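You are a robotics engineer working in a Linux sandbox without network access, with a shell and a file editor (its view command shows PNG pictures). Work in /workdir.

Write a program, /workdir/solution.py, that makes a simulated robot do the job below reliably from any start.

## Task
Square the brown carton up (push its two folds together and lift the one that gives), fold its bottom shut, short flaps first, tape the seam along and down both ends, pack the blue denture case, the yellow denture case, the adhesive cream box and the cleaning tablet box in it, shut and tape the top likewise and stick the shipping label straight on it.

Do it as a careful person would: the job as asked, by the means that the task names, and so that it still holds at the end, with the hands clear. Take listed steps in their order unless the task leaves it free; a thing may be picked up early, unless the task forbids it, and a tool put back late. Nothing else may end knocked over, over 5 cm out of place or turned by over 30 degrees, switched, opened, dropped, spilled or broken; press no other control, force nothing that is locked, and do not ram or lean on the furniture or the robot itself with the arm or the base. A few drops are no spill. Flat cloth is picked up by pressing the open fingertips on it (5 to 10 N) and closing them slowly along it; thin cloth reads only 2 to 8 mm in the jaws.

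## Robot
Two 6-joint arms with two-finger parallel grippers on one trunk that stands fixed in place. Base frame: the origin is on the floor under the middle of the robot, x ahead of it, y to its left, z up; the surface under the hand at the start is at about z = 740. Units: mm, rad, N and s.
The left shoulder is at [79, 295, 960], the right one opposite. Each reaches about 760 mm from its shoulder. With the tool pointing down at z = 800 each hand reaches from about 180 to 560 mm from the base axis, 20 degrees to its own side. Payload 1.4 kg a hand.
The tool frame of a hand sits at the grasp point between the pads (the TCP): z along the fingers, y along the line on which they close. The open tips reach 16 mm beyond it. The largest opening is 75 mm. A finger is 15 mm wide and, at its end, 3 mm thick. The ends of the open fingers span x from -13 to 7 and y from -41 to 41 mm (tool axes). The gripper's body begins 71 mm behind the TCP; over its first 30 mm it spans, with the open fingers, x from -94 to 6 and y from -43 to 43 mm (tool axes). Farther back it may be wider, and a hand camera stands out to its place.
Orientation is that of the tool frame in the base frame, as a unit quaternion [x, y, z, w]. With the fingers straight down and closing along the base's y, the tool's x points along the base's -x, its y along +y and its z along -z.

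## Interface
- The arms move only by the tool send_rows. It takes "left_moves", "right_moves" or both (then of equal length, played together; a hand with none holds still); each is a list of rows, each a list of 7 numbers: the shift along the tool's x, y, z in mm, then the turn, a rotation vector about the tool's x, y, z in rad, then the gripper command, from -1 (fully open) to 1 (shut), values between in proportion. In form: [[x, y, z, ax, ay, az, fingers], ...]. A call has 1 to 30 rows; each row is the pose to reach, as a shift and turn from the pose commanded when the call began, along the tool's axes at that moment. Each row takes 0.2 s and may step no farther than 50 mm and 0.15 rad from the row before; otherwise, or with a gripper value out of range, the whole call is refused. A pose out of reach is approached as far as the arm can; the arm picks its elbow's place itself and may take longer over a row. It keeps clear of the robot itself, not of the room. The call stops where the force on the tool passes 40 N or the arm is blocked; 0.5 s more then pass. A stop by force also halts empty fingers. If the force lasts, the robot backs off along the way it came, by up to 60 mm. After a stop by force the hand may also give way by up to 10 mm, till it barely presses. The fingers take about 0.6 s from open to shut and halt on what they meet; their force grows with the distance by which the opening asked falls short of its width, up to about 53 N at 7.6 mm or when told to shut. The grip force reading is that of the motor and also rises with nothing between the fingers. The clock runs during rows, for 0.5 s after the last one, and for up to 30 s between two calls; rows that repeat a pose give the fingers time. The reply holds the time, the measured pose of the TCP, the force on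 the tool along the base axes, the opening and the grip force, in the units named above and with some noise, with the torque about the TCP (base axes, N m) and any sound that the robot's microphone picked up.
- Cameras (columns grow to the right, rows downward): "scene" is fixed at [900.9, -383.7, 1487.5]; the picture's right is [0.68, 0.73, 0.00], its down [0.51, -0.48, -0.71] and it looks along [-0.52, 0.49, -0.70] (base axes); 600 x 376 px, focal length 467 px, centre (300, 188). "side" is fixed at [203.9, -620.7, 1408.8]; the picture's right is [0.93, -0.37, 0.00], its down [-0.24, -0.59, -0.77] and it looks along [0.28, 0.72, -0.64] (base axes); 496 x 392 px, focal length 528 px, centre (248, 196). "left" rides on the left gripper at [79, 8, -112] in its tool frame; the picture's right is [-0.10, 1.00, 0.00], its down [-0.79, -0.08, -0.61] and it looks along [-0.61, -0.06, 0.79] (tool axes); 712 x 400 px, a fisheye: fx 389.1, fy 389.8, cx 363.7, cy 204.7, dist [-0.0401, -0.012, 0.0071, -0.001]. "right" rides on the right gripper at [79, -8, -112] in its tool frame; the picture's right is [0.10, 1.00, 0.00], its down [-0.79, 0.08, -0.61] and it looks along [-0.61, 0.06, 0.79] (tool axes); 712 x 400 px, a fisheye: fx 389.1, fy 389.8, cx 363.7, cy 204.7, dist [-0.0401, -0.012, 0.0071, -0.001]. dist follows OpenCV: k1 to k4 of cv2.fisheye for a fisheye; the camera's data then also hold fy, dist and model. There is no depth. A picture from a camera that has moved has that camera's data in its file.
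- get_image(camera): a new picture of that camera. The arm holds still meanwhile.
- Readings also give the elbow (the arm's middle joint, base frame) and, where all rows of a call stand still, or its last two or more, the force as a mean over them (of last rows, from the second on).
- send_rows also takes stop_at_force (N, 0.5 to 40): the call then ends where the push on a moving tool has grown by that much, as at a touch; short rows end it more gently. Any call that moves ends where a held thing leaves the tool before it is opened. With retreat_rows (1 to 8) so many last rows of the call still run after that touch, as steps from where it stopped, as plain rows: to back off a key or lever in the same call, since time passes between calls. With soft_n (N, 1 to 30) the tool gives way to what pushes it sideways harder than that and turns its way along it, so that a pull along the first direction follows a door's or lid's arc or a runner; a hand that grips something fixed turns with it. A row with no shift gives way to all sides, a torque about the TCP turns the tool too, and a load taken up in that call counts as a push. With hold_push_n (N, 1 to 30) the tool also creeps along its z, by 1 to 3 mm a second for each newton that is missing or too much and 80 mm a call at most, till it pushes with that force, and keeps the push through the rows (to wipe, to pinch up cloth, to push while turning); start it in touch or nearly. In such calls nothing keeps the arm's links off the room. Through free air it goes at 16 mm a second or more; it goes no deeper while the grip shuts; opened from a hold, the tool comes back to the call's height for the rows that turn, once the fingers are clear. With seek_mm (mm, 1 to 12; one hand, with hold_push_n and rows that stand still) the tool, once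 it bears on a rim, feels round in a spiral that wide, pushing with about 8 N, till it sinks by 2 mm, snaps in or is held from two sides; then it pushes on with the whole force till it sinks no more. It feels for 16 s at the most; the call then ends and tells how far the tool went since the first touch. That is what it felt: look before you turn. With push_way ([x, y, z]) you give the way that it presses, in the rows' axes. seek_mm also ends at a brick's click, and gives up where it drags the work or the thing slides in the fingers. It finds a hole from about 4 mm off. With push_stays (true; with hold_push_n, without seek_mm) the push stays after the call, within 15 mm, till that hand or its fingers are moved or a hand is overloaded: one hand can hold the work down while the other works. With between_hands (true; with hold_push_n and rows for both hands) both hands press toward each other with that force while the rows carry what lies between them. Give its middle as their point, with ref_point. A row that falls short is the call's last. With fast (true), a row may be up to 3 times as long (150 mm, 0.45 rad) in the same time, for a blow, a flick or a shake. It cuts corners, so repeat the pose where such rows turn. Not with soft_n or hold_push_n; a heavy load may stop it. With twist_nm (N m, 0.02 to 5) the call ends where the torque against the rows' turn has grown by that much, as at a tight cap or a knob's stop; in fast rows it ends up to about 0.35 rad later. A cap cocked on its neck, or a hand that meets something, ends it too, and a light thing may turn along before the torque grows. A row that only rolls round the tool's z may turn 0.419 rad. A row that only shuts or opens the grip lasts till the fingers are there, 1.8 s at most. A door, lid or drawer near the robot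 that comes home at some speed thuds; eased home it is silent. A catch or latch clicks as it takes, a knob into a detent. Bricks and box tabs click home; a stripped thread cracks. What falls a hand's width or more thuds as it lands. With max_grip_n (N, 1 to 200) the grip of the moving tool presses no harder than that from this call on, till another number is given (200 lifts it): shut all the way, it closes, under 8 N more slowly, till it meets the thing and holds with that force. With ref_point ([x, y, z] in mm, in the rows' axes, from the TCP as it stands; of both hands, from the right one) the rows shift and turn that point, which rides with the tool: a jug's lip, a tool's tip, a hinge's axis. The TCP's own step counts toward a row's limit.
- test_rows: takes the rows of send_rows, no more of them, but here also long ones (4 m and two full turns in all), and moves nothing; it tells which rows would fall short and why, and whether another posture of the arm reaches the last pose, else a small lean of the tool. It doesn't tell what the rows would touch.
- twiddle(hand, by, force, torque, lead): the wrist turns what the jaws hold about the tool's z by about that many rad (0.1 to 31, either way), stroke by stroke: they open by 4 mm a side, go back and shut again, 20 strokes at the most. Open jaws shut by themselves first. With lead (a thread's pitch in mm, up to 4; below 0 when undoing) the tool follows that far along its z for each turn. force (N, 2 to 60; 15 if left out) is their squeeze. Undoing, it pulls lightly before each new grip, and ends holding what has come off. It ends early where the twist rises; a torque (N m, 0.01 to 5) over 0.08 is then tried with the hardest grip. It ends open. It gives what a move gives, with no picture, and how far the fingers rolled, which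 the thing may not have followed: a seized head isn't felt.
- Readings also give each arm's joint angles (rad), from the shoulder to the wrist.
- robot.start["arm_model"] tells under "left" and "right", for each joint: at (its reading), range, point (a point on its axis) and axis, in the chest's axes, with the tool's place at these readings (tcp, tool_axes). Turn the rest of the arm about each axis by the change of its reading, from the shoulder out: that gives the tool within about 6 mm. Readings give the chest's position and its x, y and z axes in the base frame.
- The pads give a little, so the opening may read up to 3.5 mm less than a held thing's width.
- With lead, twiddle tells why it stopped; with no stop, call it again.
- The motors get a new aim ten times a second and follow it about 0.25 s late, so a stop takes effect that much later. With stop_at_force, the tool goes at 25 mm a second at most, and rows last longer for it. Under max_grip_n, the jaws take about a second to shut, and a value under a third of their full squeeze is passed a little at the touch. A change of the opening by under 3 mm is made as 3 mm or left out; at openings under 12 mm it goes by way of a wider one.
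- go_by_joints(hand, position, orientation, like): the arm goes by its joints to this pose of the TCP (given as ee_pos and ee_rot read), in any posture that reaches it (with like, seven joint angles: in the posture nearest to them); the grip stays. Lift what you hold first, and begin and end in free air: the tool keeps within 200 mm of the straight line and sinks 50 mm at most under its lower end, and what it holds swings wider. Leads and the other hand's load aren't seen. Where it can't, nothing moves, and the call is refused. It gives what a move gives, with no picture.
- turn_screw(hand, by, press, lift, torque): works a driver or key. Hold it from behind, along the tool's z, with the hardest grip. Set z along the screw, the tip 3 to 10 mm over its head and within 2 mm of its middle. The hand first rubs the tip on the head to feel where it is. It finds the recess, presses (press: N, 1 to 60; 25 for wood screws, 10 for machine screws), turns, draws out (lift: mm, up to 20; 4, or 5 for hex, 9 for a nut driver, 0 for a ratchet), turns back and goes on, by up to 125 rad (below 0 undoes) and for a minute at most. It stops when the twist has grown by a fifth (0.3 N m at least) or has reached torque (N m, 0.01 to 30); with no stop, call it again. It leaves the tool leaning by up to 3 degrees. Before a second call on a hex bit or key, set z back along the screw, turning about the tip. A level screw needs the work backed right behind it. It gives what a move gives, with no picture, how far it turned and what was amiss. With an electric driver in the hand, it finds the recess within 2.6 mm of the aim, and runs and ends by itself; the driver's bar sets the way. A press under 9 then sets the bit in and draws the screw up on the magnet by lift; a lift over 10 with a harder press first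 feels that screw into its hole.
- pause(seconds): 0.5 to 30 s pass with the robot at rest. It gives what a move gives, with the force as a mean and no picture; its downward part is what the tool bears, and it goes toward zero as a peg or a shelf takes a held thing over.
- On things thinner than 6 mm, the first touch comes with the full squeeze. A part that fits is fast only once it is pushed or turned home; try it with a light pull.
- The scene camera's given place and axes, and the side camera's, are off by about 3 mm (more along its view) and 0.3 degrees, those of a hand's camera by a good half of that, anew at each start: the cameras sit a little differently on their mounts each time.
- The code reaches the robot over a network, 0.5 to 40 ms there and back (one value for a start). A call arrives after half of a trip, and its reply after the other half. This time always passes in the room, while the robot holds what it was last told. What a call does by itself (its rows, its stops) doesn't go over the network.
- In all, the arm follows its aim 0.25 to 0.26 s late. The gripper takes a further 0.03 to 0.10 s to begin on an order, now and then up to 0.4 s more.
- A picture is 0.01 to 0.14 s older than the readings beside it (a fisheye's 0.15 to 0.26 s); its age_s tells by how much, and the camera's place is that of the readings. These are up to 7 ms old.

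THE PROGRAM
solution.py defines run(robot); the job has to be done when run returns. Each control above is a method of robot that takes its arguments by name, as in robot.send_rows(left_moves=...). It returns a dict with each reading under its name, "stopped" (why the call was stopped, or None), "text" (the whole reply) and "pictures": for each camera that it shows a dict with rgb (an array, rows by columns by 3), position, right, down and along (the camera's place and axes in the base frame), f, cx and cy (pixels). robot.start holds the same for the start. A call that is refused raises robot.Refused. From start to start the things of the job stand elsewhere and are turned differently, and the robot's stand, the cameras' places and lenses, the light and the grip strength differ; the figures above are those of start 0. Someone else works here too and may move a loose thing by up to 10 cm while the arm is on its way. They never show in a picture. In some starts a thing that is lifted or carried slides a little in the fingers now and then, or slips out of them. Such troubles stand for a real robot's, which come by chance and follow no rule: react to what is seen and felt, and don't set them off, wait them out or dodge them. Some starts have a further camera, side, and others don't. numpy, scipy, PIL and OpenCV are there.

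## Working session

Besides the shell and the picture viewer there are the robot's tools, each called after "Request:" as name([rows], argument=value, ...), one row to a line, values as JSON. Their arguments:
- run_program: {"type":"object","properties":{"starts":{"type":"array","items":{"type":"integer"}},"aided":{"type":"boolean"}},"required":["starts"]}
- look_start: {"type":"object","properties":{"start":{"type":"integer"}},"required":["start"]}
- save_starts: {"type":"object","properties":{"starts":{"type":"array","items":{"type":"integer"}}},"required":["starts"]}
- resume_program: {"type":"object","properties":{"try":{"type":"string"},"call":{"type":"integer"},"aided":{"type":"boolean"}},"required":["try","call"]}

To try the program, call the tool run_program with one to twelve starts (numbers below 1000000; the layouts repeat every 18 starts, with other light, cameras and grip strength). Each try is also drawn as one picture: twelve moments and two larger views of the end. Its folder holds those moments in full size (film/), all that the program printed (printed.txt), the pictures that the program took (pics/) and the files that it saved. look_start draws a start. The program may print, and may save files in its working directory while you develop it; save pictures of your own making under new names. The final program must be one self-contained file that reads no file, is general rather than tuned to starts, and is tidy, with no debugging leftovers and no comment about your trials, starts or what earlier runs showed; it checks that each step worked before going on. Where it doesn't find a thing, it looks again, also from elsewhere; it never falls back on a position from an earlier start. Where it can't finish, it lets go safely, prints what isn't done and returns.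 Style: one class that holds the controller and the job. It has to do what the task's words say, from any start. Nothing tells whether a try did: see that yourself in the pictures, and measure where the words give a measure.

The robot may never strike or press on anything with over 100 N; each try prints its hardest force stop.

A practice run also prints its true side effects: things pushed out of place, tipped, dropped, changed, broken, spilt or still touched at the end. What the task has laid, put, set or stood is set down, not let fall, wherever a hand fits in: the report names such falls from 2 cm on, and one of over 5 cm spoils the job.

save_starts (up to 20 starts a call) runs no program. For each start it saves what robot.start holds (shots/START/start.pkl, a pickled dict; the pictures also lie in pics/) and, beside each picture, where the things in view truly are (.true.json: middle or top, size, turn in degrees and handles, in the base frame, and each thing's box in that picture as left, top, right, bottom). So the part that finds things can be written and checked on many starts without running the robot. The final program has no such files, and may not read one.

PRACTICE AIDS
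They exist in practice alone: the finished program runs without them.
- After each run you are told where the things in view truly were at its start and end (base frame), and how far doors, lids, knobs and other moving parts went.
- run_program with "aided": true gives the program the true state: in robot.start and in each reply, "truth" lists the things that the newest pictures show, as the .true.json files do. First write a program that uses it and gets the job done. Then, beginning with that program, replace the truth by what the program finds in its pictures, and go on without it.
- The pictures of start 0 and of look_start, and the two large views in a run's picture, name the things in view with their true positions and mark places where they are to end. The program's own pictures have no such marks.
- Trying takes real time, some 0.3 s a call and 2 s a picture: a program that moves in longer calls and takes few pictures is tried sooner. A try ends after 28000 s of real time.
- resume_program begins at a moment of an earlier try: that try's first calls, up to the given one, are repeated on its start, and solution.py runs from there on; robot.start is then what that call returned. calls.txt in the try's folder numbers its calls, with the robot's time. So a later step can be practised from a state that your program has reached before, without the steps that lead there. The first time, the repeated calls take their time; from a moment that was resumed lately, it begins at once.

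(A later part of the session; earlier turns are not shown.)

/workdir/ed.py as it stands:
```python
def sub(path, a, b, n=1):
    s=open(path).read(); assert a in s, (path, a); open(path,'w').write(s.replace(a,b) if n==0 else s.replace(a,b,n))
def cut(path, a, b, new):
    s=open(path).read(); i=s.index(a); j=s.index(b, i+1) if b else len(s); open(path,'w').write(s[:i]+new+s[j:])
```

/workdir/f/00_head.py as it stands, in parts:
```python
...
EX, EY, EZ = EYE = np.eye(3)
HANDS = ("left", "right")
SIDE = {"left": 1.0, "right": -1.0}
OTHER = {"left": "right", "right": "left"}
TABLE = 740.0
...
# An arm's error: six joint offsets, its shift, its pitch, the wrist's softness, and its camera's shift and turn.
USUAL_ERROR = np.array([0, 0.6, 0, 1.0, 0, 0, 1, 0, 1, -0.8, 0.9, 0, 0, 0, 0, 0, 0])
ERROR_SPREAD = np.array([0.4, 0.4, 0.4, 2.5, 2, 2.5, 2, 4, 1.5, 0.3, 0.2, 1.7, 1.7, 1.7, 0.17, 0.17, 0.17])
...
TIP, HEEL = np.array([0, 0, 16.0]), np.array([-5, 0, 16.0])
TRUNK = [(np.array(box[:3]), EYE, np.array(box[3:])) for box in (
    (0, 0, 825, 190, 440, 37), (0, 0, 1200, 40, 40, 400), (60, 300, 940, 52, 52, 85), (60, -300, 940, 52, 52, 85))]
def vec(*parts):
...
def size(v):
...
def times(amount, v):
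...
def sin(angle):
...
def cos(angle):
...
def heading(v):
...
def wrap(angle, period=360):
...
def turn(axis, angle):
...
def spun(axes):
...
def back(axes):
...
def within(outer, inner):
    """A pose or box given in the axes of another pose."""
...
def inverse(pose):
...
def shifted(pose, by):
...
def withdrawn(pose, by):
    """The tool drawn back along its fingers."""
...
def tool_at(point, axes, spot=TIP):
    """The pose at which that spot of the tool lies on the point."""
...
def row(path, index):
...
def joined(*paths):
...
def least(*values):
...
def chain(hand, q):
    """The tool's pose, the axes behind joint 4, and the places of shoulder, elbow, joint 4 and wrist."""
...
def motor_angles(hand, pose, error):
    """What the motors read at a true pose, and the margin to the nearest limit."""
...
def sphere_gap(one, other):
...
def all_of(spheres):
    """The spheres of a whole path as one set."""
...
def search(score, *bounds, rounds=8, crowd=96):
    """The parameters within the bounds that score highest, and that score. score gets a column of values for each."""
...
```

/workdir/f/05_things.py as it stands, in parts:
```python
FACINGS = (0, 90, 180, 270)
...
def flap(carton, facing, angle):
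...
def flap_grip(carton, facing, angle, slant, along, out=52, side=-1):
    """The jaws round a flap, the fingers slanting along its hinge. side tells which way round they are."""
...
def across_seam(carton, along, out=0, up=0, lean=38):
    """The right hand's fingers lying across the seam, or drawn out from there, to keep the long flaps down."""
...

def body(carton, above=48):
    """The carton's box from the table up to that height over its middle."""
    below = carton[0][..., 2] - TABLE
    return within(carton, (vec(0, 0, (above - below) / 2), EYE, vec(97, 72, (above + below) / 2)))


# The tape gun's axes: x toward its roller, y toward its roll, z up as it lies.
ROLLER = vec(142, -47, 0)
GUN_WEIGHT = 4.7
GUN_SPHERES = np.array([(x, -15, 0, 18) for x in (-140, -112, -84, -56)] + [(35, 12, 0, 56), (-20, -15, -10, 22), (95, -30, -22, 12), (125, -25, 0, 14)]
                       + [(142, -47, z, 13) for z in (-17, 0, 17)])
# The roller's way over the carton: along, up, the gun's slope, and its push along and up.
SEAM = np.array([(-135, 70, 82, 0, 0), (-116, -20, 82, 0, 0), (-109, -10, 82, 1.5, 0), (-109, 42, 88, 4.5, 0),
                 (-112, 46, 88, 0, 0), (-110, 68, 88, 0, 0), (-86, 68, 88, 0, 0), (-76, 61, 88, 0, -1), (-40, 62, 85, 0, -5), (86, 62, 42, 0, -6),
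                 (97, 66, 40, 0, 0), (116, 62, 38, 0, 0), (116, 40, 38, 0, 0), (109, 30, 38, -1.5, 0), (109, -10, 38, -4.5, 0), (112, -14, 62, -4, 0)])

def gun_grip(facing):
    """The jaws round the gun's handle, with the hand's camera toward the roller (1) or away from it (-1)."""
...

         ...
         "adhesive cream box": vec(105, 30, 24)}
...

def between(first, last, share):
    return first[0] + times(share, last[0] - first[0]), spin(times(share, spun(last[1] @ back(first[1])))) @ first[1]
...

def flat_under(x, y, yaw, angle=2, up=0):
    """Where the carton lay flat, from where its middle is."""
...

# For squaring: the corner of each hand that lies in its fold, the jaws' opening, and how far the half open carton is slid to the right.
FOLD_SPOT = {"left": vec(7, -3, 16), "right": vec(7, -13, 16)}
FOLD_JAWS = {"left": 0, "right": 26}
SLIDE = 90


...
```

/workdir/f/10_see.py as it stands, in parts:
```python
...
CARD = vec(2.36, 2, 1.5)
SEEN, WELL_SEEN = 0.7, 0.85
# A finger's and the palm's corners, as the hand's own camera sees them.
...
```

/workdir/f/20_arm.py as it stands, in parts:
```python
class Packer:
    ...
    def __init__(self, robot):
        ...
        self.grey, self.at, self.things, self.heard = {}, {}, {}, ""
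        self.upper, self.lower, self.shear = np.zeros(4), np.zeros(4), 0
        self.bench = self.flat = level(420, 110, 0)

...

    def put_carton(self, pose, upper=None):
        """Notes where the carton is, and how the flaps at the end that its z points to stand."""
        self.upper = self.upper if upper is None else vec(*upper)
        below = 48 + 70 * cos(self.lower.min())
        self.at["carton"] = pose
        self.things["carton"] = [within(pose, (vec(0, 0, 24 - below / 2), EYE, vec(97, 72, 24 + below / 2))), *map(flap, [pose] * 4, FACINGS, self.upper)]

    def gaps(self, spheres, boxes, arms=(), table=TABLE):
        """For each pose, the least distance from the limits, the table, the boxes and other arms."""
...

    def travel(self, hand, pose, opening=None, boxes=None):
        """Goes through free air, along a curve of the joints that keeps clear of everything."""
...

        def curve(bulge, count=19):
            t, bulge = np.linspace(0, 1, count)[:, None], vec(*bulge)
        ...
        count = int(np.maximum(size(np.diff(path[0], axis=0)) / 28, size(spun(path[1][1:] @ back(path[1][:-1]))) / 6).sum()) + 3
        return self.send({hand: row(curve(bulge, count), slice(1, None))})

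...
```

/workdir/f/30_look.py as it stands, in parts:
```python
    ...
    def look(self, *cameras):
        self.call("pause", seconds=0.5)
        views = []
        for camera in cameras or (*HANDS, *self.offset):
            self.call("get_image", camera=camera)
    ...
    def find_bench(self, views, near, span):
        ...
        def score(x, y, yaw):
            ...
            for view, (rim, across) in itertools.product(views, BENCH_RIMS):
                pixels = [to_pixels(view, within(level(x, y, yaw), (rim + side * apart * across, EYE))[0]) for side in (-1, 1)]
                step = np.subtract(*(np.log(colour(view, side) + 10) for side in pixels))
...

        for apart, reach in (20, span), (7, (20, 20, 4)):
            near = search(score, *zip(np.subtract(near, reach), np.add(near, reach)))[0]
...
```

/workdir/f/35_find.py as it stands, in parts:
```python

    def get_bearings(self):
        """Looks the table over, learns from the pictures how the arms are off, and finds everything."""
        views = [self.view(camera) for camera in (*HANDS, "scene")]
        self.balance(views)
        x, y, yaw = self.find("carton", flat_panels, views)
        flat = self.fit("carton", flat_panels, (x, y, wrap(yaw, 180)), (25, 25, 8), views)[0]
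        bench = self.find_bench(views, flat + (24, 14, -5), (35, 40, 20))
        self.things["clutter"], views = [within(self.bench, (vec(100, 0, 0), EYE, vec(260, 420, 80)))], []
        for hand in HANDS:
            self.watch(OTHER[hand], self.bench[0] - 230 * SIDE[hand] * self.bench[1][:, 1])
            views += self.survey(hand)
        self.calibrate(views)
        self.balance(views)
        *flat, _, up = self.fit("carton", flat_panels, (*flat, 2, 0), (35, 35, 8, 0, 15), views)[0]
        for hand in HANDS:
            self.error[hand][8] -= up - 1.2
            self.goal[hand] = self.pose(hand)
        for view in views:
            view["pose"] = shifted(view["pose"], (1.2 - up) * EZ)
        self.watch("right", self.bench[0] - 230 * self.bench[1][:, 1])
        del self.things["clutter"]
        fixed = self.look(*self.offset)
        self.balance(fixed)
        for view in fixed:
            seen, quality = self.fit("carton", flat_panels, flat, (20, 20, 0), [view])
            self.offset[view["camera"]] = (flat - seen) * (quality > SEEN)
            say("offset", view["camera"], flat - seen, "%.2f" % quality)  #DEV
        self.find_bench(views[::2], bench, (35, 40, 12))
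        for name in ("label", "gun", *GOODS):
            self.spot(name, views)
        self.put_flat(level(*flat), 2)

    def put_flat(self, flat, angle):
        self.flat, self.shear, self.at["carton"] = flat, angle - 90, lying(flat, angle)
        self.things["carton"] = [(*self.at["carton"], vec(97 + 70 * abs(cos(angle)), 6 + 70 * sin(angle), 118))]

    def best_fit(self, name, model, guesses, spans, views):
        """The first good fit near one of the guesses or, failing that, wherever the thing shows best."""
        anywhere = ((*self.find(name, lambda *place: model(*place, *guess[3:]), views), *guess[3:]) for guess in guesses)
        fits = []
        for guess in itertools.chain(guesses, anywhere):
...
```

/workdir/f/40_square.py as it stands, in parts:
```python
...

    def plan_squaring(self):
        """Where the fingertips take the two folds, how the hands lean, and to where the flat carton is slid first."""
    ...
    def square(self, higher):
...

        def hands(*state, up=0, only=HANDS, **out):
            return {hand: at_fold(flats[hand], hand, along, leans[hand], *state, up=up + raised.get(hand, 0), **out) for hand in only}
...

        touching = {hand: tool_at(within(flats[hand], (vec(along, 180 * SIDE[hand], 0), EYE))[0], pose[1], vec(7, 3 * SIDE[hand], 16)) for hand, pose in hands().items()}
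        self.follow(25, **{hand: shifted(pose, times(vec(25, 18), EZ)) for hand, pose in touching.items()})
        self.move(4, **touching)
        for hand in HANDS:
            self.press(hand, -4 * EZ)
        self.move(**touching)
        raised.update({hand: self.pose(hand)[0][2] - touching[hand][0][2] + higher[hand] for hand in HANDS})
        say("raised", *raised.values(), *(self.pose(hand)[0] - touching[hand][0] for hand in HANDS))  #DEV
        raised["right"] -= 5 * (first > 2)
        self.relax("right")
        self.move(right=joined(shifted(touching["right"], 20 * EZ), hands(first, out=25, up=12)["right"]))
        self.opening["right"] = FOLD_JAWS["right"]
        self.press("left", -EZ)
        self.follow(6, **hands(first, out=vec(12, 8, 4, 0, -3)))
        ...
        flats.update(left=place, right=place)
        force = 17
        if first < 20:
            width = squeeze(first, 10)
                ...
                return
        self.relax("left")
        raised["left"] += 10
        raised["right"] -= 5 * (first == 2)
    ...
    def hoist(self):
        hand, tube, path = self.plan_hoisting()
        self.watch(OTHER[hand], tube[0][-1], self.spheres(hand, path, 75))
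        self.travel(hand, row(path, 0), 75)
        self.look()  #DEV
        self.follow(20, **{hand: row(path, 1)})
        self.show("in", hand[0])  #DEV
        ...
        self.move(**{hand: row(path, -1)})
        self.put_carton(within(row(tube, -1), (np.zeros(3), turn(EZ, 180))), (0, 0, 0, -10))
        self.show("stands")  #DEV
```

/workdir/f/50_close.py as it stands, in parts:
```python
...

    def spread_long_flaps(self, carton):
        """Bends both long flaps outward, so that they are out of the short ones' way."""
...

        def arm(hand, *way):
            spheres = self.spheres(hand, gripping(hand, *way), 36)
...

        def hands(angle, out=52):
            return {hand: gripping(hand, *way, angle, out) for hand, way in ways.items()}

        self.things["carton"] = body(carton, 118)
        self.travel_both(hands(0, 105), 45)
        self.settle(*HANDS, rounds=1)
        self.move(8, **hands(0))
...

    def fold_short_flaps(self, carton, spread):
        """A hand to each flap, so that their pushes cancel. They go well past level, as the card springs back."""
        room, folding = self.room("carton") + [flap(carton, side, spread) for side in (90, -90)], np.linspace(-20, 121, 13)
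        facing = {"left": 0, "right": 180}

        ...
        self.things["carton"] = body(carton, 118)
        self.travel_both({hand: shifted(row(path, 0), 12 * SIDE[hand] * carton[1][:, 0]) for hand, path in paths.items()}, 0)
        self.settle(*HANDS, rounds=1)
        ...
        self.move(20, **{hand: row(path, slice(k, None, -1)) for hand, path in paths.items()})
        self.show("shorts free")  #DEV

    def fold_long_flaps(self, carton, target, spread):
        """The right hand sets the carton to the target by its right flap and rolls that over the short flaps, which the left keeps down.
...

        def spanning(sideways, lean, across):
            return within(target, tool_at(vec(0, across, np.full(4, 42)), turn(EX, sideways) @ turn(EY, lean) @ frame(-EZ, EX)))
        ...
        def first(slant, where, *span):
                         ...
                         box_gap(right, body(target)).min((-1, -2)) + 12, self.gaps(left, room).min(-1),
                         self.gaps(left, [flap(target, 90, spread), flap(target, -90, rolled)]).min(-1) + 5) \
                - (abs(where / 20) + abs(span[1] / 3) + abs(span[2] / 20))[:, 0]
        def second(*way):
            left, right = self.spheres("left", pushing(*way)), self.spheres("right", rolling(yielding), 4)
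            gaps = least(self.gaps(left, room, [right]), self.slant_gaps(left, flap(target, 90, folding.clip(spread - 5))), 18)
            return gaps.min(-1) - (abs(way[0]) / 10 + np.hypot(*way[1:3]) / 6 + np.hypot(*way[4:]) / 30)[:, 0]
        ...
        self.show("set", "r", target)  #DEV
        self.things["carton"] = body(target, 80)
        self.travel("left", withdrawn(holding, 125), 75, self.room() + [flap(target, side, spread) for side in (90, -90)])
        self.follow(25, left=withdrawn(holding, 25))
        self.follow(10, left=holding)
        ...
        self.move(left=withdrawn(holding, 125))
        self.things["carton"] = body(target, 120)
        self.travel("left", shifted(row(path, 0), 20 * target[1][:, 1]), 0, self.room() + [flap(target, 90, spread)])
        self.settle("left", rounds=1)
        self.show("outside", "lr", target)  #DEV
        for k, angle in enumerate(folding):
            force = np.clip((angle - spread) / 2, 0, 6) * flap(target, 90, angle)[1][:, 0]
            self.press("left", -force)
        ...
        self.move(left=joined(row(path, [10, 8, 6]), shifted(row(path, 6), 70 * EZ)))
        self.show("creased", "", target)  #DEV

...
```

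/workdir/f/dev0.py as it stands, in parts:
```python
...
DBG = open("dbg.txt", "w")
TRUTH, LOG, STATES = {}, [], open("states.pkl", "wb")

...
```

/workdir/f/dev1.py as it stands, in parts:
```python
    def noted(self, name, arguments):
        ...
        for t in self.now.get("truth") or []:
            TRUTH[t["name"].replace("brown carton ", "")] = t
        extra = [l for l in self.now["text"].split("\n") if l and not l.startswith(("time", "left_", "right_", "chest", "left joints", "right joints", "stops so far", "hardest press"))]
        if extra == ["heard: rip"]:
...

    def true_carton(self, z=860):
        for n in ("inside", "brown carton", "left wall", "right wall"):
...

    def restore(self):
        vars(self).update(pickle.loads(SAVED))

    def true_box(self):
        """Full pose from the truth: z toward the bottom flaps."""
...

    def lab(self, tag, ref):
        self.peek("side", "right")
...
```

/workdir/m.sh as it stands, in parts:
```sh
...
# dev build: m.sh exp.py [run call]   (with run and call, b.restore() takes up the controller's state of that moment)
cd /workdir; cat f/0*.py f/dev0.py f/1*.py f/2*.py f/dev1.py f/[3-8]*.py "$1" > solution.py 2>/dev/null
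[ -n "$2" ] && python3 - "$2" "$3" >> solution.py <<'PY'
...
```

```bash
cd /workdir; cp -r f src/f_085; cat > t_x.py <<'EOF'
from ed import *
sub('f/00_head.py', '1, 0, 1, -0.8, 0.9', '1, 0, 2, -0.8, 0.9')
cut('f/05_things.py', 'def flat_under(', '# For squaring', '''def flat_under(x, y, yaw, angle=2):
    """Where the carton lay flat, from where its middle is."""
    return within(level(x, y, yaw), (vec(0, 70 * cos(angle) - 70, 0), EYE))


def flat_panels(x, y, yaw, angle=2):
    return panels(lying(flat_under(x, y, yaw, angle), angle), angle - 90)


''')
sub('f/05_things.py', '''# For squaring: the corner of each hand that lies in its fold, the jaws' opening, and how far the half open carton is slid to the right.''',
    '''# For squaring: the corner of each hand that lies in its fold, and the jaws' opening.''')
sub('f/05_things.py', 'SLIDE = 90\n', '')
cut('f/05_things.py', 'SEAM = np.array', 'def gun_grip', '''SEAM = {"near end": [(-135, 70, 82, 0, 0), (-122, 12, 82, 0, 0), (-111, 12, 82, 0, 0), (-110, 12, 82, 4.5, 0), (-110, 42, 88, 4.5, 0)],
        "near top": [(-111, 42, 88, 0, 0), (-118, 48, 88, 0, 0), (-112, 73, 88, 0, 0), (-86, 73, 88, 0, 0), (-84, 64, 88, 0, 0), (-84, 63, 88, 0, -5), (-40, 63, 85, 0, -5)],
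        "top": [(86, 63, 42, 0, -6), (86, 64, 42, 0, 0)],
        "far end": [(97, 71, 40, 0, 0), (121, 64, 36, 0, 0), (121, 40, 36, 0, 0), (111, 38, 36, 0, 0), (110, 38, 36, -4.5, 0), (110, 12, 36, -4.5, 0)],
        "cut": [(112, 12, 62, -4, 0)]}


''')
cut('f/05_things.py', 'def body(', '# The tape gun', '''def body(carton, above=48):
    """The standing carton's box from the table up to that height over its middle."""
    below = carton[0][..., 2] - TABLE
    return within(carton, (vec(0, 0, (above - below) / 2), EYE, vec(97, 72, (above + below) / 2)))


''')
sub('f/05_things.py', '''def between(''', '''def apart(one, other):
    """How far two poses differ, in mm and degrees together."""
    return np.hypot(size(one[0] - other[0]), size(spun(one[1] @ back(other[1]))))


def between(''')
sub('f/10_see.py', '''SEEN, WELL_SEEN = 0.7, 0.85''', '''GLIMPSED, SEEN, WELL_SEEN = 0.55, 0.7, 0.85''')
sub('f/10_see.py', 'apart', 'unlike', 0)
sub('f/30_look.py', 'side * apart * across', 'side * width * across'); sub('f/30_look.py', 'for apart, reach', 'for width, reach')
sub('f/20_arm.py', '''        self.upper, self.lower, self.shear = np.zeros(4), np.zeros(4), 0
        self.bench = self.flat = level(420, 110, 0)''', '''        self.upper, self.lower, self.shear, self.maybe = np.zeros(4), np.zeros(4), -88, []
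        self.bench, self.gun_home, self.gun_hold = level(420, 110, 0), None, None''')
cut('f/20_arm.py', '    def put_carton(', '    def gaps(', '''    def put_carton(self, pose, upper=None):
        """Notes where the carton is, and how the flaps at the end that its z points to stand."""
        self.upper = self.upper if upper is None else vec(*upper)
        below = 48 + 70 * cos(self.lower.min())
        bulk = vec(0, 0, 24 - below / 2), EYE, vec(97 + 70 * abs(sin(self.shear)), 3 + 70 * cos(self.shear), 24 + below / 2)
        self.at["carton"], self.things["carton"] = pose, [within(pose, bulk), *panels(pose, self.shear, self.upper)[1::3]]

''')
cut('f/20_arm.py', '    def travel(', '        def curve(', '''    def travel(self, hand, pose, opening=None, tries=2):
        """Goes through free air, along a curve of the joints that keeps clear of everything."""
        opening = self.opening[hand] if opening is None else opening
        boxes, other = self.room(), [self.standing(OTHER[hand])]
        first, last = motor_angles(hand, joined(self.goal[hand], pose), self.error[hand])[0]

''')
cut('f/20_arm.py', '        return self.send({hand: row(curve(bulge, count)', None, '''        if not self.send({hand: row(curve(bulge, count), slice(1, None))}) and apart(self.goal[hand], pose) > 30:
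            if tries == 1:
                raise RuntimeError(f"the {hand} arm is stopped on its way")
            self.travel(hand, pose, tries=tries - 1)

    def travel_both(self, poses, opening):
        spheres = {hand: self.spheres(hand, pose, opening) for hand, pose in poses.items()}
        first = max(HANDS, key=lambda hand: sphere_gap(spheres[hand], self.standing(OTHER[hand])).min())
        self.make_way(OTHER[first], spheres[first])
        for hand in first, OTHER[first]:
            self.travel(hand, poses[hand], opening)

    def make_way(self, hand, *avoid):
        if min(sphere_gap(all_of(spheres), self.standing(hand)).min() for spheres in avoid) < 45:
            self.watch(hand, self.at["carton"][0], *avoid, far=450)
''')
sub('f/30_look.py', '''        views = []
        for camera in cameras''', '''        TRUTH.clear()  #DEV
        views = []
        for camera in cameras''')
open('f/35_find.py', 'w').write('''
    def get_bearings(self):
        """Looks the table over, learns from the pictures how the arms are off, and finds everything."""
        views = [self.view(camera) for camera in (*HANDS, "scene")]
        self.balance(views)
        x, y, yaw = self.find("carton", flat_panels, views)
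        flat = self.fit("carton", flat_panels, (x, y, wrap(yaw, 180)), (25, 25, 8), views)[0]
        bench = self.find_bench(views, flat + (24, 14, -5), (35, 40, 20))
        self.things["clutter"], views = [within(self.bench, (vec(100, 0, 0), EYE, vec(260, 420, 80)))], []
        for hand in HANDS:
            self.watch(OTHER[hand], self.on_top(0, -230 * SIDE[hand]))
            views += self.survey(hand)
        self.calibrate(views)
        self.goal = {hand: self.pose(hand) for hand in HANDS}
        self.watch("right", self.on_top(0, -230))
        del self.things["clutter"]
        fixed = self.look(*self.offset)
        self.balance(views + fixed)
        flat = self.fit("carton", flat_panels, flat, (35, 35, 8), views)[0]
        for view in fixed:
            seen, quality = self.fit("carton", flat_panels, flat, (20, 20, 0), [view])
            self.offset[view["camera"]] = (flat - seen) * (quality > SEEN and size(flat - seen) < 25)
            say("offset", view["camera"], flat - seen, "%.2f" % quality)  #DEV
        self.find_bench(views[::2], bench, (35, 40, 12))
        TRUTH.update(EVER)  #DEV
        for name in ("label", "gun", *GOODS):
            self.spot(name, views)
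        self.put_carton(lying(level(*flat), 2))
        self.judge("carton", 1)  #DEV

    def on_top(self, u, v):
        return self.bench[0] + self.bench[1] @ vec(u, v, 0)

    def on_bench(self, spheres):
        """How far the spheres stay behind the table's near edge."""
        return ((spheres[0] - self.bench[0]) @ self.bench[1][:, 0]).min((-1, -2)) - BENCH_EDGE

    def best_fit(self, name, model, guesses, spans, views):
        """The first good fit near one of the guesses or, failing that, wherever the thing shows best."""
        anywhere = ((*self.find(name, lambda *place: model(*place, *guess[3:]), views), *guess[3:]) for guess in guesses)
        fits = []
        for guess in itertools.chain(guesses, anywhere):
            fits.append(self.fit(name, model, guess, spans, views))
            if fits[-1][1] > WELL_SEEN and len(fits) >= len(guesses):
                break
        return max(fits, key=lambda found: found[1])

    def spot(self, name, views):
        """Notes where a loose thing lies; tells whether it is seen."""
        def pose(x, y, yaw):
            return level(x, y, yaw, TABLE + SHAPES[name][1])

        known = placing(self.at.get(name, self.bench))
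        (x, y, yaw), quality = self.best_fit(name, lambda *place: shape(name, pose(*place)), [known], (15, 15, 60 if name in GOODS else 20), views)
        if quality > GLIMPSED or name not in self.at:
            self.put(name, pose(x, y, known[2] + wrap(yaw - known[2], 360 if name == "gun" else 180)))
        self.judge(name, quality)  #DEV
        return quality > GLIMPSED

    def spot_carton(self, views):
        """Notes how the carton stands or lies, as expected or as it may, with its shear and its upper flaps; tells whether it is seen."""
        states = [(self.at["carton"], self.shear), *self.maybe]
        stances = np.array([pose[1] for pose, _ in states])
        ends = vec(*(49 + 70 * cos(flaps.min()) for flaps in (self.lower, self.upper))).clip(51)

        def pose(x, y, yaw, state, shear):
            axes = stances[np.int32(state)]
            half = vec(98.5, 3.5 + 70 * cos(shear), ends[np.int32(axes[..., 2, 2] < 0)])
            return vec(x, y, TABLE + (abs(axes[..., 2, :]) * half).sum(-1)), turn(EZ, wrap(yaw, 180)) @ axes

        def model(*state):
            return panels(pose(*state[:5]), state[4], state[5:], self.lower)

        guesses = [(*place[:2], 0, state, shear, *self.upper) for state, ((place, _), shear) in enumerate(states)]
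        found, quality = self.best_fit("carton", model, guesses, (25, 25, 12, 0, 20, *[25 * (stances[0, 2, 2] > 0.9)] * 4), views)
        if quality > SEEN:
            self.shear, self.maybe = found[4] if found[4] > -82 else -88, []
            self.put_carton(pose(*found[:4], self.shear), found[5:])
        self.judge("carton", quality)  #DEV
        return quality > SEEN

    def seek(self, name):
        """Looks for the thing with the free hands, where it is expected and then over the whole table."""
        free = [hand for hand in HANDS if not self.push[hand][0].any() and not len(self.carried[hand])]
        for target, far in (self.at[name][0], 400), *((self.on_top(60, v), 500) for v in (0, -200, 200)):
            for hand in sorted(free, key=lambda hand: SIDE[hand] * (self.goal[hand][0] - target)[1]):
                self.watch(hand, target, far=far)
            views = self.look()
            if self.spot_carton(views) if name == "carton" else self.spot(name, views):
                return views
        raise RuntimeError(f"the {name} isn't found")

    def approach(self, name, plan):
        """Brings a hand to the start of a plan for a loose thing, anew if that has moved. Gives the plan with its path set by a last look."""
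        for _ in range(5):
            before, (hand, opening, path, *rest) = self.at[name], plan()
            self.make_way(OTHER[hand], self.spheres(hand, path, opening))
            self.travel(hand, row(path, 0), opening)
            if not self.spot(name, self.look(hand)):
                self.seek(name)
            if apart(before, self.at[name]) < 16:
                if apart(self.goal[hand], row(path, 0)) > 5:
                    self.travel(hand, row(path, 0), opening)
                return hand, within(self.at[name], within(inverse(before), path)), *rest
        raise RuntimeError(f"the {name} doesn't stay in its place")

    def insist(self, attempt, done, trouble, tries=3):
        """Makes the attempt and looks at the carton, until it is done."""
        for _ in range(tries):
            self.stage(trouble)  #DEV
            attempt()
            self.seek("carton")
            if done():
                return
        raise RuntimeError(trouble)
''')

p = 'f/40_square.py'
cut(p, '    def plan_squaring(', '        def hands(', '''    def plan_squaring(self, flat):
        """Where the fingertips take the two folds, how the hands lean, to where the carton is slid while flat, and how far when half open."""
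        room, first = self.room("carton"), 90 + self.shear
        usual = np.clip((flat[0] - self.on_top(0, -104)) @ flat[1][:, 1], 60 * (first == 2), 100)

        def score(along, ahead, yaw, slide, *leans):
            place, gaps = within(flat, level(ahead, 0, yaw, 0)), []
            for hand, lean in zip(HANDS, (leans[:2], leans[2:])):
                path = joined(at_fold(flat, hand, along, lean, first, out=12), at_fold(place, hand, along, lean, vec(first, 60, 138), slide * vec(0, 1, 1)))
                gaps.append(self.gaps(self.spheres(hand, path, FOLD_JAWS[hand]), room, table=TABLE - 30).min(-1))
            tube = outline(within(place, (vec(0, 70 - slide * vec(0, 1), 74), EYE)), vec(118, 97, 74))
            return least(*gaps, 12) + least(clearance(tube, TRUNK[:1]), 8) + least(clearance(outline(shifted(place, 20 * EZ), vec(118, 165, 0), 9), room), 0) / 2 \\
                - (abs(vec(along, ahead, yaw, slide, *leans) - (0, 0, 0, usual, 10, -30, 20, 20)) @ (0.12, 0.25, 0.5, 0.15, 0.2, 0.6, 0.2, 0.6))[:, 0]

        (along, ahead, yaw, slide, *leans), best = search(score, (-38, 38), (0, 60), (-20, 20), (0, 110), (3, 35), (-34, -22), (3, 40), (14, 24), rounds=14)
        say("squaring", vec(along, ahead, yaw, slide, *leans), best)  #DEV
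        return along, within(flat, level(ahead, 0, yaw, 0)), slide, dict(zip(HANDS, (leans[:2], leans[2:])))

    def square(self, higher):
        """Pushes the folds together, lifts the right one, and takes it well past square, as the card springs back."""
        def lie():
            return *self.at["carton"][0][:2], heading(-self.at["carton"][1][:, 2]), 90 + self.shear

        for _ in range(3):
            flat = flat_under(*lie())
            along, place, slide, leans = self.plan_squaring(flat)
            self.travel_both({hand: at_fold(flat, hand, along, leans[hand], lie()[3], out=25, up=50) for hand in HANDS}, 0)
            views = self.look()
            if self.spot_carton(views) and apart(flat, flat_under(*lie())) < 20:
                break
        flats = {hand: flat_under(*self.fit("carton", flat_panels, lie(), (12, 12, 0, 0), [view])[0]) for hand, view in zip(HANDS, views)}
        first, raised = 90 + self.shear, {}
        say("own", *((flats[hand][0] - flat[0])[:2] for hand in HANDS))  #DEV

''')
cut(p, '        touching = {hand:', '        self.opening["right"] = FOLD', '''        touching = {hand: tool_at(within(flats[hand], (vec(along, 180 * SIDE[hand], 0), EYE))[0], pose[1], vec(7, 3 * SIDE[hand], 16))
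                    for hand, pose in hands(only=HANDS[:1 + (first == 2)]).items()}
        self.follow(25, **{hand: shifted(pose, times(vec(25, 18), EZ)) for hand, pose in touching.items()})
        self.move(4, **touching)
        for hand in touching:
            self.press(hand, -4 * EZ)
        self.move(**touching)
        raised.update({hand: np.clip(self.pose(hand)[0][2] - pose[0][2], -6, 6) + higher[hand] for hand, pose in touching.items()})
        say("raised", *raised.values(), *(self.pose(hand)[0] - touching[hand][0] for hand in touching))  #DEV
        raised.setdefault("right", -5)
        self.relax("right")
        self.move(right=joined(shifted(self.goal["right"], 20 * EZ), hands(first, out=25, up=12)["right"]))
''')
cut(p, '        force = 17\n', '        self.relax("left")\n        raised', '''        opened = first + 5
        if first < 20:
            width = squeeze(first, 10)
            for opened, force in (14, 10), (18, 15), (21, 17), (24, 20), (27, 23), (28, 26), (28, 29):
                if squeeze(opened, force) < width - 0.5 - force / 4:
                    break
                self.correct("right")
        self.rub["right"] = np.zeros(3)
        for angle, force in (25, 15), (32, 11.5), (40, 8.5), (50, 6), (60, 3.5):
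            if angle > opened + 5 and not 255 < squeeze(angle, force) < 335 - angle / 2.5:
                self.relax(*HANDS)
                self.move(**hands(angle, out=vec(10, 30), up=vec(10, 50)))
                self.maybe = [(lying(place, rest), rest - 90) for rest in (20, 60)]
                return
''')
sub(p, 'SLIDE', 'slide', 0)
sub(p, '''        self.put_flat(within(place, (-slide * EY, EYE)), 90)
''', '''        place = within(place, (-slide * EY, EYE))
        self.shear, self.maybe = 0, [(lying(place, rest), rest - 90) for rest in (10, 50)]
        self.put_carton(lying(place, 90))

    def square_up(self):
        heights = itertools.cycle(({"left": 0, "right": 0}, {"left": 0, "right": -2}, {"left": 1.5, "right": 1.5}))
        self.insist(lambda: self.square(next(heights)), lambda: self.shear > -9, "the carton doesn't come square", 5)
''')
sub(p, '''        self.watch(OTHER[hand], tube[0][-1], self.spheres(hand, path, 75))
        self.travel(hand, row(path, 0), 75)
        self.look()  #DEV
''', '''        self.make_way(OTHER[hand], self.spheres(hand, path, 75), outline(tube, vec(97, 72, 118)))
        self.travel(hand, row(path, 0), 75)
''')
sub(p, '''        self.put_carton(within(row(tube, -1), (np.zeros(3), turn(EZ, 180))), (0, 0, 0, -10))
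        self.show("stands")  #DEV
''', '''        self.maybe = [(self.at["carton"], self.shear)]
        self.put_carton(within(row(tube, -1), (np.zeros(3), turn(EZ, 180))), np.zeros(4))

    def stand_up(self):
        self.insist(self.hoist, lambda: self.at["carton"][1][2, 2] > 0.9, "the carton doesn't stand on its end")
''')
sub('f/dev0.py', 'TRUTH, LOG,', 'EVER = {}\nTRUTH, LOG,')
sub('f/dev1.py', '''            TRUTH[t["name"].replace("brown carton ", "")] = t
''', '''            TRUTH[t["name"].replace("brown carton ", "")] = EVER[t["name"].replace("brown carton ", "")] = t
''')
cut('f/dev1.py', '    def true_carton(', '    def restore(', '''    def stage(self, text):
        say("STAGE", getattr(self, "calls", 0), "%ds" % self.now["time"], text)

''')
cut('f/dev1.py', '    def true_box(', '    def lab(', '')
EOF
python3 t_x.py; grep -n "pictures" f/*.py | cut -c1-170
```

```text
f/20_arm.py:19:        self.mount = {hand: within(inverse(chain(hand, self.home[hand])[0]), camera_pose(self.now["pictures"][hand])) for hand in HANDS}
f/20_arm.py:20:        self.offset = {camera: np.zeros(3) for camera in self.now["pictures"] if camera not in HANDS}
f/30_look.py:9:        view = view_of(camera, self.now["pictures"][camera])
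f/35_find.py:3:        """Looks the table over, learns from the pictures how the arms are off, and finds everything."""
f/dev1.py:4:        pickle.dump((self.calls, pickle.dumps({"was": {k: v for k, v in self.now.items() if k not in ("pictures", "text")}, **{k: v for k, v in vars(self).ite
f/dev1.py:35:            if camera in self.robot.start["pictures"] or camera != "side" or True:
```

```bash
cd /workdir; grep -h "creased\|shorts free\| spread\| hold " runs/07[28]*/dbg.txt runs/068*/dbg.txt | cut -c1-150; cat > t_x.py <<'EOF'
from ed import *
p = 'f/50_close.py'
cut(p, '    def spread_long_flaps(', '        def arm(', '''    def set_carton(self, target):
        """One hand takes the standing carton by a long flap and sets it there."""
        share, lift, out = np.array([(0, 0, 110), (0, 0, 52), (0, 4, 52), (0.33, 4, 52), (0.67, 4, 52), (1, 4, 52), (1, 0, 52), (1, 0, 115)]).T
        way, room, plans = shifted(between(self.at["carton"], target, share), times(lift, EZ)), self.room("carton"), []
        for hand, facing, side in itertools.product(HANDS, FACINGS[1::2], (-1, 1)):
            def gripping(slant, along):
                return flap_grip(way, facing, self.upper[facing // 90], slant, along, out, side)

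            def score(slant, along):
                spheres = self.spheres(hand, gripping(slant, along), 45)
                return least(self.gaps(spheres, room).min(-1), clearance(spheres, map(flap, [way] * 2, FACINGS[::2], self.upper[::2])) + 10, 25) \\
                    - (abs(slant) / 8 + abs(along) / 4)[:, 0]

            grip, best = search(score, (-60, 60), (-50, 50), crowd=24, rounds=4)
            plans.append((best, hand, gripping(*grip)))
        best, hand, path = max(plans, key=lambda plan: plan[0])
        say("set", placing(target), hand, best)  #DEV
        self.make_way(OTHER[hand], self.spheres(hand, path, 45), outline(way, vec(97, 72, 118)))
        self.travel(hand, row(path, 0), 45)
        self.follow(20, **{hand: row(path, 1)})
        self.jaws(hand, 0)
        self.show("gripped", hand[0])  #DEV
        self.move(10, **{hand: row(path, slice(2, 7))})
        self.settle(hand)
        self.show("set", hand[0])  #DEV
        self.jaws(hand, 30)
        self.move(**{hand: row(path, -1)})
        self.put_carton(target)

    def bring_carton(self, target):
        self.insist(lambda: self.set_carton(target), lambda: apart(self.at["carton"], target) < 25, "the carton doesn't get to its place")

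    def spread_long_flaps(self):
        """Bends both long flaps outward, so that they are out of the short ones' way."""
        carton, first = self.at["carton"], dict(zip(HANDS, self.upper[1::2]))
        room = self.room("carton") + self.things["carton"][1::2]

        def gripping(hand, slant, along, side):
            return flap_grip(carton, 90 * SIDE[hand], vec(first[hand], first[hand], -42, SPREAD, SPREAD), slant, along, vec(105, 52, 52, 52, 110), side)

''')
cut(p, '        def hands(angle, out=52):', '    def fold_short_flaps', '''        def hands(k):
            return {hand: row(gripping(hand, *way), k) for hand, way in ways.items()}

        self.travel_both(hands(0), 45)
        self.settle(*HANDS, rounds=1)
        self.move(8, **hands(1))
        self.opening.update(left=0, right=0)
        self.move(**hands([1] * 4))
        self.move(**hands(2))
        self.show("spread", "lr", carton)  #DEV
        self.relax(*HANDS)
        self.move(**hands(3))
        self.opening.update(left=30, right=30)
        self.move(**hands([3, 3, 3, 3, 4]))
        self.put_carton(carton, (self.upper[0], SPREAD, self.upper[2], SPREAD))

    def open_wide(self):
        self.insist(self.spread_long_flaps, lambda: self.upper[1::2].max() < -3, "the long flaps don't stay out")

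''')
sub(p, '''    def fold_short_flaps(self, carton, spread):''', '''    def fold_short_flaps(self):''')
sub(p, '''        room, folding = self.room("carton") + [flap(carton, side, spread) for side in (90, -90)], np.linspace(-20, 121, 13)
''', '''        carton, room, folding = self.at["carton"], self.room("carton") + self.things["carton"][2::2], np.linspace(-20, 121, 13)
''')
sub(p, '''        self.things["carton"] = body(carton, 118)
        self.travel_both({hand: shifted''', '''        self.travel_both({hand: shifted''')
sub(p, '''        self.show("shorts free")  #DEV
''', '''        self.put_carton(carton, (70, self.upper[1], 70, self.upper[3]))
''')
cut(p, '    def fold_long_flaps(', '        def spanning(', '''    def fold_long_flaps(self, target):
        """The right hand sets the carton to the target by its right flap and rolls that over the short flaps, which the left keeps down.
        Then the left hand folds the other flap."""
        carton, room, (_, last, _, spread) = self.at["carton"], self.room("carton"), self.upper
        rolled, folding = np.linspace(spread, 60, 4), np.linspace(last - 20, 97, 12)
        yielding = np.interp(folding, (-5, 15, 35), (60, 52, 43))

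''')
sub(p, 'flap(target, 90, spread), flap(target, -90, rolled)', 'flap(target, 90, last), flap(target, -90, rolled)')
sub(p, 'folding.clip(spread - 5)', 'folding.clip(last - 5)')
sub(p, '''        self.things["carton"] = body(carton, 118)
        self.park("left")
''', '''        self.make_way("left", self.spheres("right", joined(rolling(spread, 100, carton), rolling(spread))))
''')
sub(p, '''        self.things["carton"] = body(target, 80)
        self.travel("left", withdrawn(holding, 125), 75, self.room() + [flap(target, side, spread) for side in (90, -90)])
''', '''        self.put_carton(target)
        self.travel("left", withdrawn(holding, 125), 75)
''')
sub(p, '''        self.things["carton"] = body(target, 120)
        self.travel("left", shifted(row(path, 0), 20 * target[1][:, 1]), 0, self.room() + [flap(target, 90, spread)])
''', '''        self.put_carton(target, (80, last, 80, 60))
        self.travel("left", shifted(row(path, 0), 20 * target[1][:, 1]), 0)
''')
sub(p, '(angle - spread) / 2', '(angle - last) / 2')
cut(p, '        self.show("creased"', None, '''        self.put_carton(target, (80, 52, 80, 32))

    def hold_shut(self):
        """The right hand comes down on the rims of both long flaps."""
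        carton = self.at["carton"]
        path = across_seam(carton, 15, vec(11, -4, -32, -20, 0), vec(100, 72, 60, 34, 0), vec(60, 60, 56, 44, 38))
        self.make_way("left", self.spheres("right", path))
        self.travel("right", row(path, 0), 14)
        for k in range(1, 5):
            self.follow(12, right=row(path, k))
            self.show("down", "r", carton)  #DEV
        self.relax("right")
        self.press("right", -11 * EZ, HEEL)
        self.settle("right")
        self.put_carton(carton, np.full(4, 90))
        self.show("hold", "r", carton)  #DEV

    def lift_off(self, along):
        """The right hand leaves the seam."""
        self.relax("right")
        self.move(right=across_seam(self.at["carton"], along, vec(7, 7, 7, 100), vec(3, 3, 28, 55)))

    def shut_end(self):
        """Folds the flaps in, the short ones first, until the right hand holds them all down."""
        for _ in range(3):
            if self.upper[1::2].max() > -8:
                self.open_wide()
            if self.upper[::2].min() < 50:
                self.insist(self.fold_short_flaps, lambda: self.upper[::2].min() > 50, "the short flaps don't stay folded")
            self.stage("long flaps")  #DEV
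            self.fold_long_flaps(self.taping_place())
            self.seek("carton")
            if self.upper[1::2].min() > 15:
                self.stage("hold")  #DEV
                self.hold_shut()
                self.seek("carton")
                if self.upper.min() > 70:
                    return
                self.lift_off(15)
                self.put_carton(self.at["carton"], (70, 30, 70, 30))
                self.seek("carton")
        raise RuntimeError("the long flaps don't shut")
''')

p = 'f/55_turn.py'
open(p, 'w').write('''
    # Turning over

    def plan_tumbling(self):
        """The carton's way through a quarter turn forward, and that of the fingertips on its long walls."""
        (place, axes), room, share = self.at["carton"], self.room("carton"), np.linspace(0, 1, 7)
        bulk, first, spot = (vec(0, 0, -33.5), EYE, vec(98, 73, 84.5)), wrap(heading(axes[:, 1]) - 90, 180), vec(-38, 0, -5 * axes[2, 2])

        def carrying(x, y, yaw):
            across = turn(EZ, first + share * (yaw - first))
            turned = across @ turn(EY, 90 * share) @ turn(EZ, -first) @ axes
            high = TABLE + abs(turned[..., 2, :]) @ bulk[2] - turned[..., 2, :] @ bulk[0] + 8 * (share % 1 > 0)
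            return vec(place[0] + share * (x - place[0]), place[1] + share * (y - place[1]), high), turned, across

        def pinching(hand, path, cone, aim, off=0):
            point = within((path[0], path[2] @ turn(EY, 90 * share)), (spot + SIDE[hand] * (73.5 + off) * EY, EYE))[0]
            return tool_at(point, path[2] @ turn(EY, aim + 75 * share) @ turn(EX, SIDE[hand] * (90 - cone)))

        def score(x, y, yaw, *ways):
            path = carrying(x, y, yaw)
            arms = [self.spheres(hand, joined(row(pinching(hand, path, *way, 25), [0]), pinching(hand, path, *way))) for hand, way in zip(HANDS, (ways[:2], ways[2:]))]
            rim, foot = (outline(row(within(path[:2], bulk)[:2], k), bulk[2]) for k in ([2, 4, 6], [6]))
            if len(x) == 1: say("   ", *(self.gaps(arm, room).min() for arm in arms), sphere_gap(*arms).min(), clearance(rim, room)[0], self.on_bench(foot)[0])  #DEV
            return least(self.gaps(arms[0], room, arms[1:]), self.gaps(arms[1], room), 30).min(-1) + least(clearance(rim, room), self.on_bench(foot) + 20, 15) \\
                - ((ways[0] + ways[2]) / 10 + np.hypot(x - 380, y - 50) / 12 + abs(yaw - first) / 5)[:, 0]

        way, best = search(score, (310, 500), (-80, 240), (-20, 45), *[(43, 60), (85, 200)] * 2, crowd=64, rounds=14)
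        say("pinch", first, way, best); best < 15 and score(*way[:, None, None])  #DEV
        path = carrying(*way[:3])
        return path, lambda off: {hand: pinching(hand, path, *lean, off) for hand, lean in zip(HANDS, (way[3:5], way[5:]))}

    def tumble(self):
        """Pinches the carton behind its middle, so that its own weight helps to turn it."""
        path, pinching = self.plan_tumbling()

        def hands(k, off=0):
            return {hand: row(way, k) for hand, way in pinching(off).items()}

        self.travel_both(hands(0, 28), 0)
        self.follow(15, **hands(0, 12))
        self.settle(*HANDS, rounds=1)
        self.move(4, **hands(0))
        for k in range(7):
            for hand in HANDS:
                self.press(hand, -9 * SIDE[hand] * path[2][k, :, 1])
            self.follow(20, **hands(k))
            self.show("gap %d" % size(self.point("left") - self.point("right")), "lr", (path[0][k], path[2][k]))  #DEV
            if size(self.point("left") - self.point("right")) < 130:
                break
        self.relax(*HANDS)
        self.move(**hands([k] * 3))
        self.move(6, **hands(k, 28))
        self.maybe = [(self.at["carton"], self.shear)]
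        self.put_carton(row(path[:2], -1))

    def turn_over(self):
        self.insist(self.tumble, lambda: self.at["carton"][1][2, 2] < -0.9, "the carton doesn't turn over", 6)
        self.lower, self.shear = np.full(4, 90.0), -self.shear
        self.put_carton(within(self.at["carton"], (np.zeros(3), turn(EY, 180))), np.zeros(4))
''')

p = 'f/60_gun.py'
open(p, 'w').write('''
    # The tape gun

    def hold_gun(self, hold):
        """Notes how the gun sits in the left hand."""
        self.gun_hold, self.things["gun"] = hold, []
        self.carried["left"] = np.c_[within(hold, (GUN_SPHERES[:, :3], EYE))[0], GUN_SPHERES[:, 3]]
        self.weight["left"] = GUN_WEIGHT * EZ, within(hold, (vec(18, 0, 0), EYE))[0]

    def holding_gun(self, gun):
        return within(gun, inverse(self.gun_hold))

    def unload(self, hand):
        self.weight[hand], self.carried[hand] = (np.zeros(3), TIP), np.zeros((0, 4))

    def check_gun(self):
        """Sees how far the gun has slid in the jaws; tells whether it is still there."""
        def hold(x, z, pivot):
            return within((vec(x, 0, z), turn(EY, pivot)), self.gun_hold)

        self.unload("left")
        if self.now["left_opening"] < 12:
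            return False
        views, hand = self.look("left"), self.pose("left")
        slid, quality = self.fit("gun", lambda *slid: shape("gun", within(hand, hold(*slid))), (0, 0, 0), (12, 6, 12), views, [])
        self.hold_gun(hold(*slid * (quality > GLIMPSED and size(slid) > 6)))
        say("  held", self.calls, slid, "q%d" % (100 * quality), within(hand, self.gun_hold)[0] - TRUTH.get("red tape gun", {"centre": 0})["centre"])  #DEV
        return True

    def take_gun(self, facing):
        for _ in range(3):
            _, path = self.approach("gun", lambda: ("left", 55, withdrawn(within(self.at["gun"], gun_grip(facing)), vec(70, 30, 0))))
            self.follow(15, left=row(path, [0, 1]))
            self.move(5, left=row(path, 2))
            self.show("at gun", "l", self.at["gun"])  #DEV
            self.jaws("left", 0)
            self.hold_gun(within(inverse(self.pose("left")), self.at["gun"]))
            self.hold_gun((self.gun_hold[0] * (1, 0, 1) + inverse(gun_grip(facing))[0] * EY, inverse(gun_grip(facing))[1]))
            self.follow(14, left=shifted(row(path, 2), 42 * EZ))
            if self.check_gun():
                return
            self.move(left=row(path, 0))
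            self.seek("gun")
        raise RuntimeError("the tape gun can't be taken")

    def lay_gun(self, gun):
        grip = self.holding_gun(gun)
        self.follow(12, left=shifted(grip, times(vec(42, 4), EZ)))
        self.unload("left")
        self.relax("left")
        self.move(5, left=grip)
        self.jaws("left", 55)
        self.move(left=withdrawn(grip, 70))
        self.put("gun", gun)

    def shift_gun(self, gun):
        """Carries the gun there, low over the table; tells where it lay."""
        self.stage("shift gun")  #DEV
        self.take_gun(-1)
        first = self.at["gun"]
        self.move(12, left=shifted(self.holding_gun(between(first, gun, np.linspace(0.2, 1, 5))), 42 * EZ))
        self.lay_gun(gun)
        return first

    def ready_gun(self):
        """Lays the gun where the left hand can take it the other way round, as it must for taping."""
        room = self.room("gun")

        def score(*where):
            gun = within(self.bench, level(*where, SHAPES["gun"][1]))
            grips, laid = joined(*(withdrawn(within(gun, gun_grip(facing)), vec(0, 70)) for facing in (1, -1))), spheres_at(gun, GUN_SPHERES)
            return least(self.gaps(self.spheres("left", grips, 55), room, table=TABLE - 20).min(-1), clearance(laid, room),
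                         self.on_bench(spheres_at(gun, GUN_SPHERES[3:])), 15) + ((laid[0] - self.bench[0]) @ self.bench[1][:, 1]).min((-1, -2)) / 10

        where, best = search(score, (-110, 80), (150, 340), (-90, -10))
        say("gun rest", where, best)  #DEV
        self.gun_home = self.shift_gun(within(self.bench, level(*where, SHAPES["gun"][1])))

    def return_gun(self):
        self.shift_gun(self.gun_home)

    def taping_place(self):
        """A place for the carton, at which the left hand can draw the gun over it and the right hand can hold it."""
        room, high = self.room("carton"), self.at["carton"][0][2]

        def score(x, y, yaw):
            place = level(x, y, yaw, high)
            gun, rim = gun_on(place, *np.vstack(list(SEAM.values())).T[:3]), outline(body(place)[:2], body(self.at["carton"])[2])
            holder = self.spheres("right", across_seam(place, vec(15, 15, -15), vec(-30, 92, 14), vec(60, 50, 0), vec(58, 38, 38)), 14)
            if len(x) == 1: say("   ", self.gaps(self.spheres("left", within(gun, gun_grip(1))), room).min(), self.gaps(holder, room).min(), clearance(spheres_at(gun, GUN_SPHERES), room)[0], self.on_bench(rim)[0], clearance(rim, room)[0])  #DEV
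            return least(self.gaps(self.spheres("left", within(gun, gun_grip(1))), room).min(-1), self.gaps(holder, room).min(-1), 40,
                         clearance(spheres_at(gun, GUN_SPHERES), room) + 8, self.on_bench(rim) + 15, clearance(rim, room)) - np.hypot(x - 390, y - 40)[:, 0] / 20

        where, best = search(score, (300, 500), (-120, 260), (0, 45), crowd=48, rounds=10)
        say("station", where, best); best < 15 and score(*where[:, None, None])  #DEV
        return level(*where, high)

    def tape(self):
        """Draws the gun up the near end, along the seam and down the far end, and tips it there to cut. Tells whether the tape ran all the way."""
        def roll(part):
            carton, self.heard = self.at["carton"], ""
            for along, up, slope, *push in SEAM[part]:
                self.press("left", carton[1] @ vec(push[0], 0, push[1]), within(self.gun_hold, (ROLLER, EYE))[0])
                self.follow(12 if any(push) else 25, left=self.holding_gun(gun_on(carton, along, up, slope)))
                self.show("tape", "l", carton)  #DEV
            return self.heard

        self.travel("left", self.holding_gun(gun_on(self.at["carton"], *SEAM["near end"][0][:3])))
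        self.settle("left", rounds=1)
        self.check_gun()
        self.spot_carton(self.look("right", *self.offset))
        sounds = [roll("near end"), roll("near top")]
        self.lift_off(15)
        sounds.append(roll("top"))
        self.move(right=across_seam(self.at["carton"], -15, vec(100, 14), vec(50, 25)))
        self.follow(12, right=across_seam(self.at["carton"], -15, 14, 3))
        self.press("right", -11 * EZ, HEEL)
        self.settle("right", rounds=1)
        self.spot_carton(self.look("right", *self.offset))
        sounds.append(roll("far end"))
        cut = "snap" in roll("cut")
        self.relax("left")
        self.move(left=self.holding_gun(gun_on(self.at["carton"], vec(114, 150, 150), vec(12, 12, 90), 58)))
        self.lift_off(-15)
        say("TAPED", *(s.replace("heard: ", "").replace("rip", "r") for s in sounds), cut)  #DEV
        return cut and all("rip" in sound and "snap" not in sound for sound in sounds)

    def close_end(self):
        self.shut_end()
        self.stage("take gun")  #DEV
        self.take_gun(1)
        self.stage("tape")  #DEV
        self.tape()
        self.travel("left", shifted(self.holding_gun(self.at["gun"]), 60 * EZ))
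        self.check_gun()
        self.lay_gun(self.at["gun"])
        self.seek("carton")
        if self.upper.min() < 70:
            raise RuntimeError("the tape doesn't hold")
        self.put_carton(self.at["carton"], np.full(4, 90))
''')
EOF
python3 t_x.py
```

```text
477 spread bbf=90 btf=-39 Fbf=90 Ftf=-40 lw=87 [337.0, 45.0, 748.0] 39 t90 |l [ 2.4 95.6 76.5] e [2.4 1.5 1.8] 0.6 F [-1.7 -7.4 -6. ] |r [   9.9 -100.
480 spread bbf=90 btf=-14 Fbf=90 Ftf=-15 lw=87 [339.0, 46.0, 748.0] 39 t90
591 shorts free btf=-14 Fbf=90 Ftf=-15 lbf=89 ltf=72 lw=87 rbf=89 rtf=74 t90
666 creased bbf=90 Fbf=90 Ftf=-11 ltf=72 lw=87 rbf=89 rtf=74 [321.0, 111.0, 748.0] 28 t90 |r [ 54.5 -13.3 120.7] e [-0.5 -1.3 -3.4] 0.3 F [ 0.1 -0.1  
672 hold bbf=90 Fbf=90 Ftf=-11 ltf=72 lw=87 rbf=89 rtf=74 [314.0, 117.0, 748.0] 31 t90 |r [ 47.   13.9 119. ] e [0. 0. 0.] 0.0 F [-0.7 -0.9  1. ]
642 creased bbf=90 btf=33 Ftf=50 lbf=89 ltf=88 lw=88 rtf=87 [411.0, 30.0, 748.0] 15 t90
662 hold btf=85 Ftf=90 lbf=89 ltf=90 lw=88 rbf=89 rtf=90 [413.0, 24.0, 748.0] 13 t90 |r [30. 20. 48.] e [0. 4. 2.] 1 F [  0.  -2. -11.]
596 shorts free btf=8 Fbf=90 lbf=89 lw=87 rbf=89 t90
```

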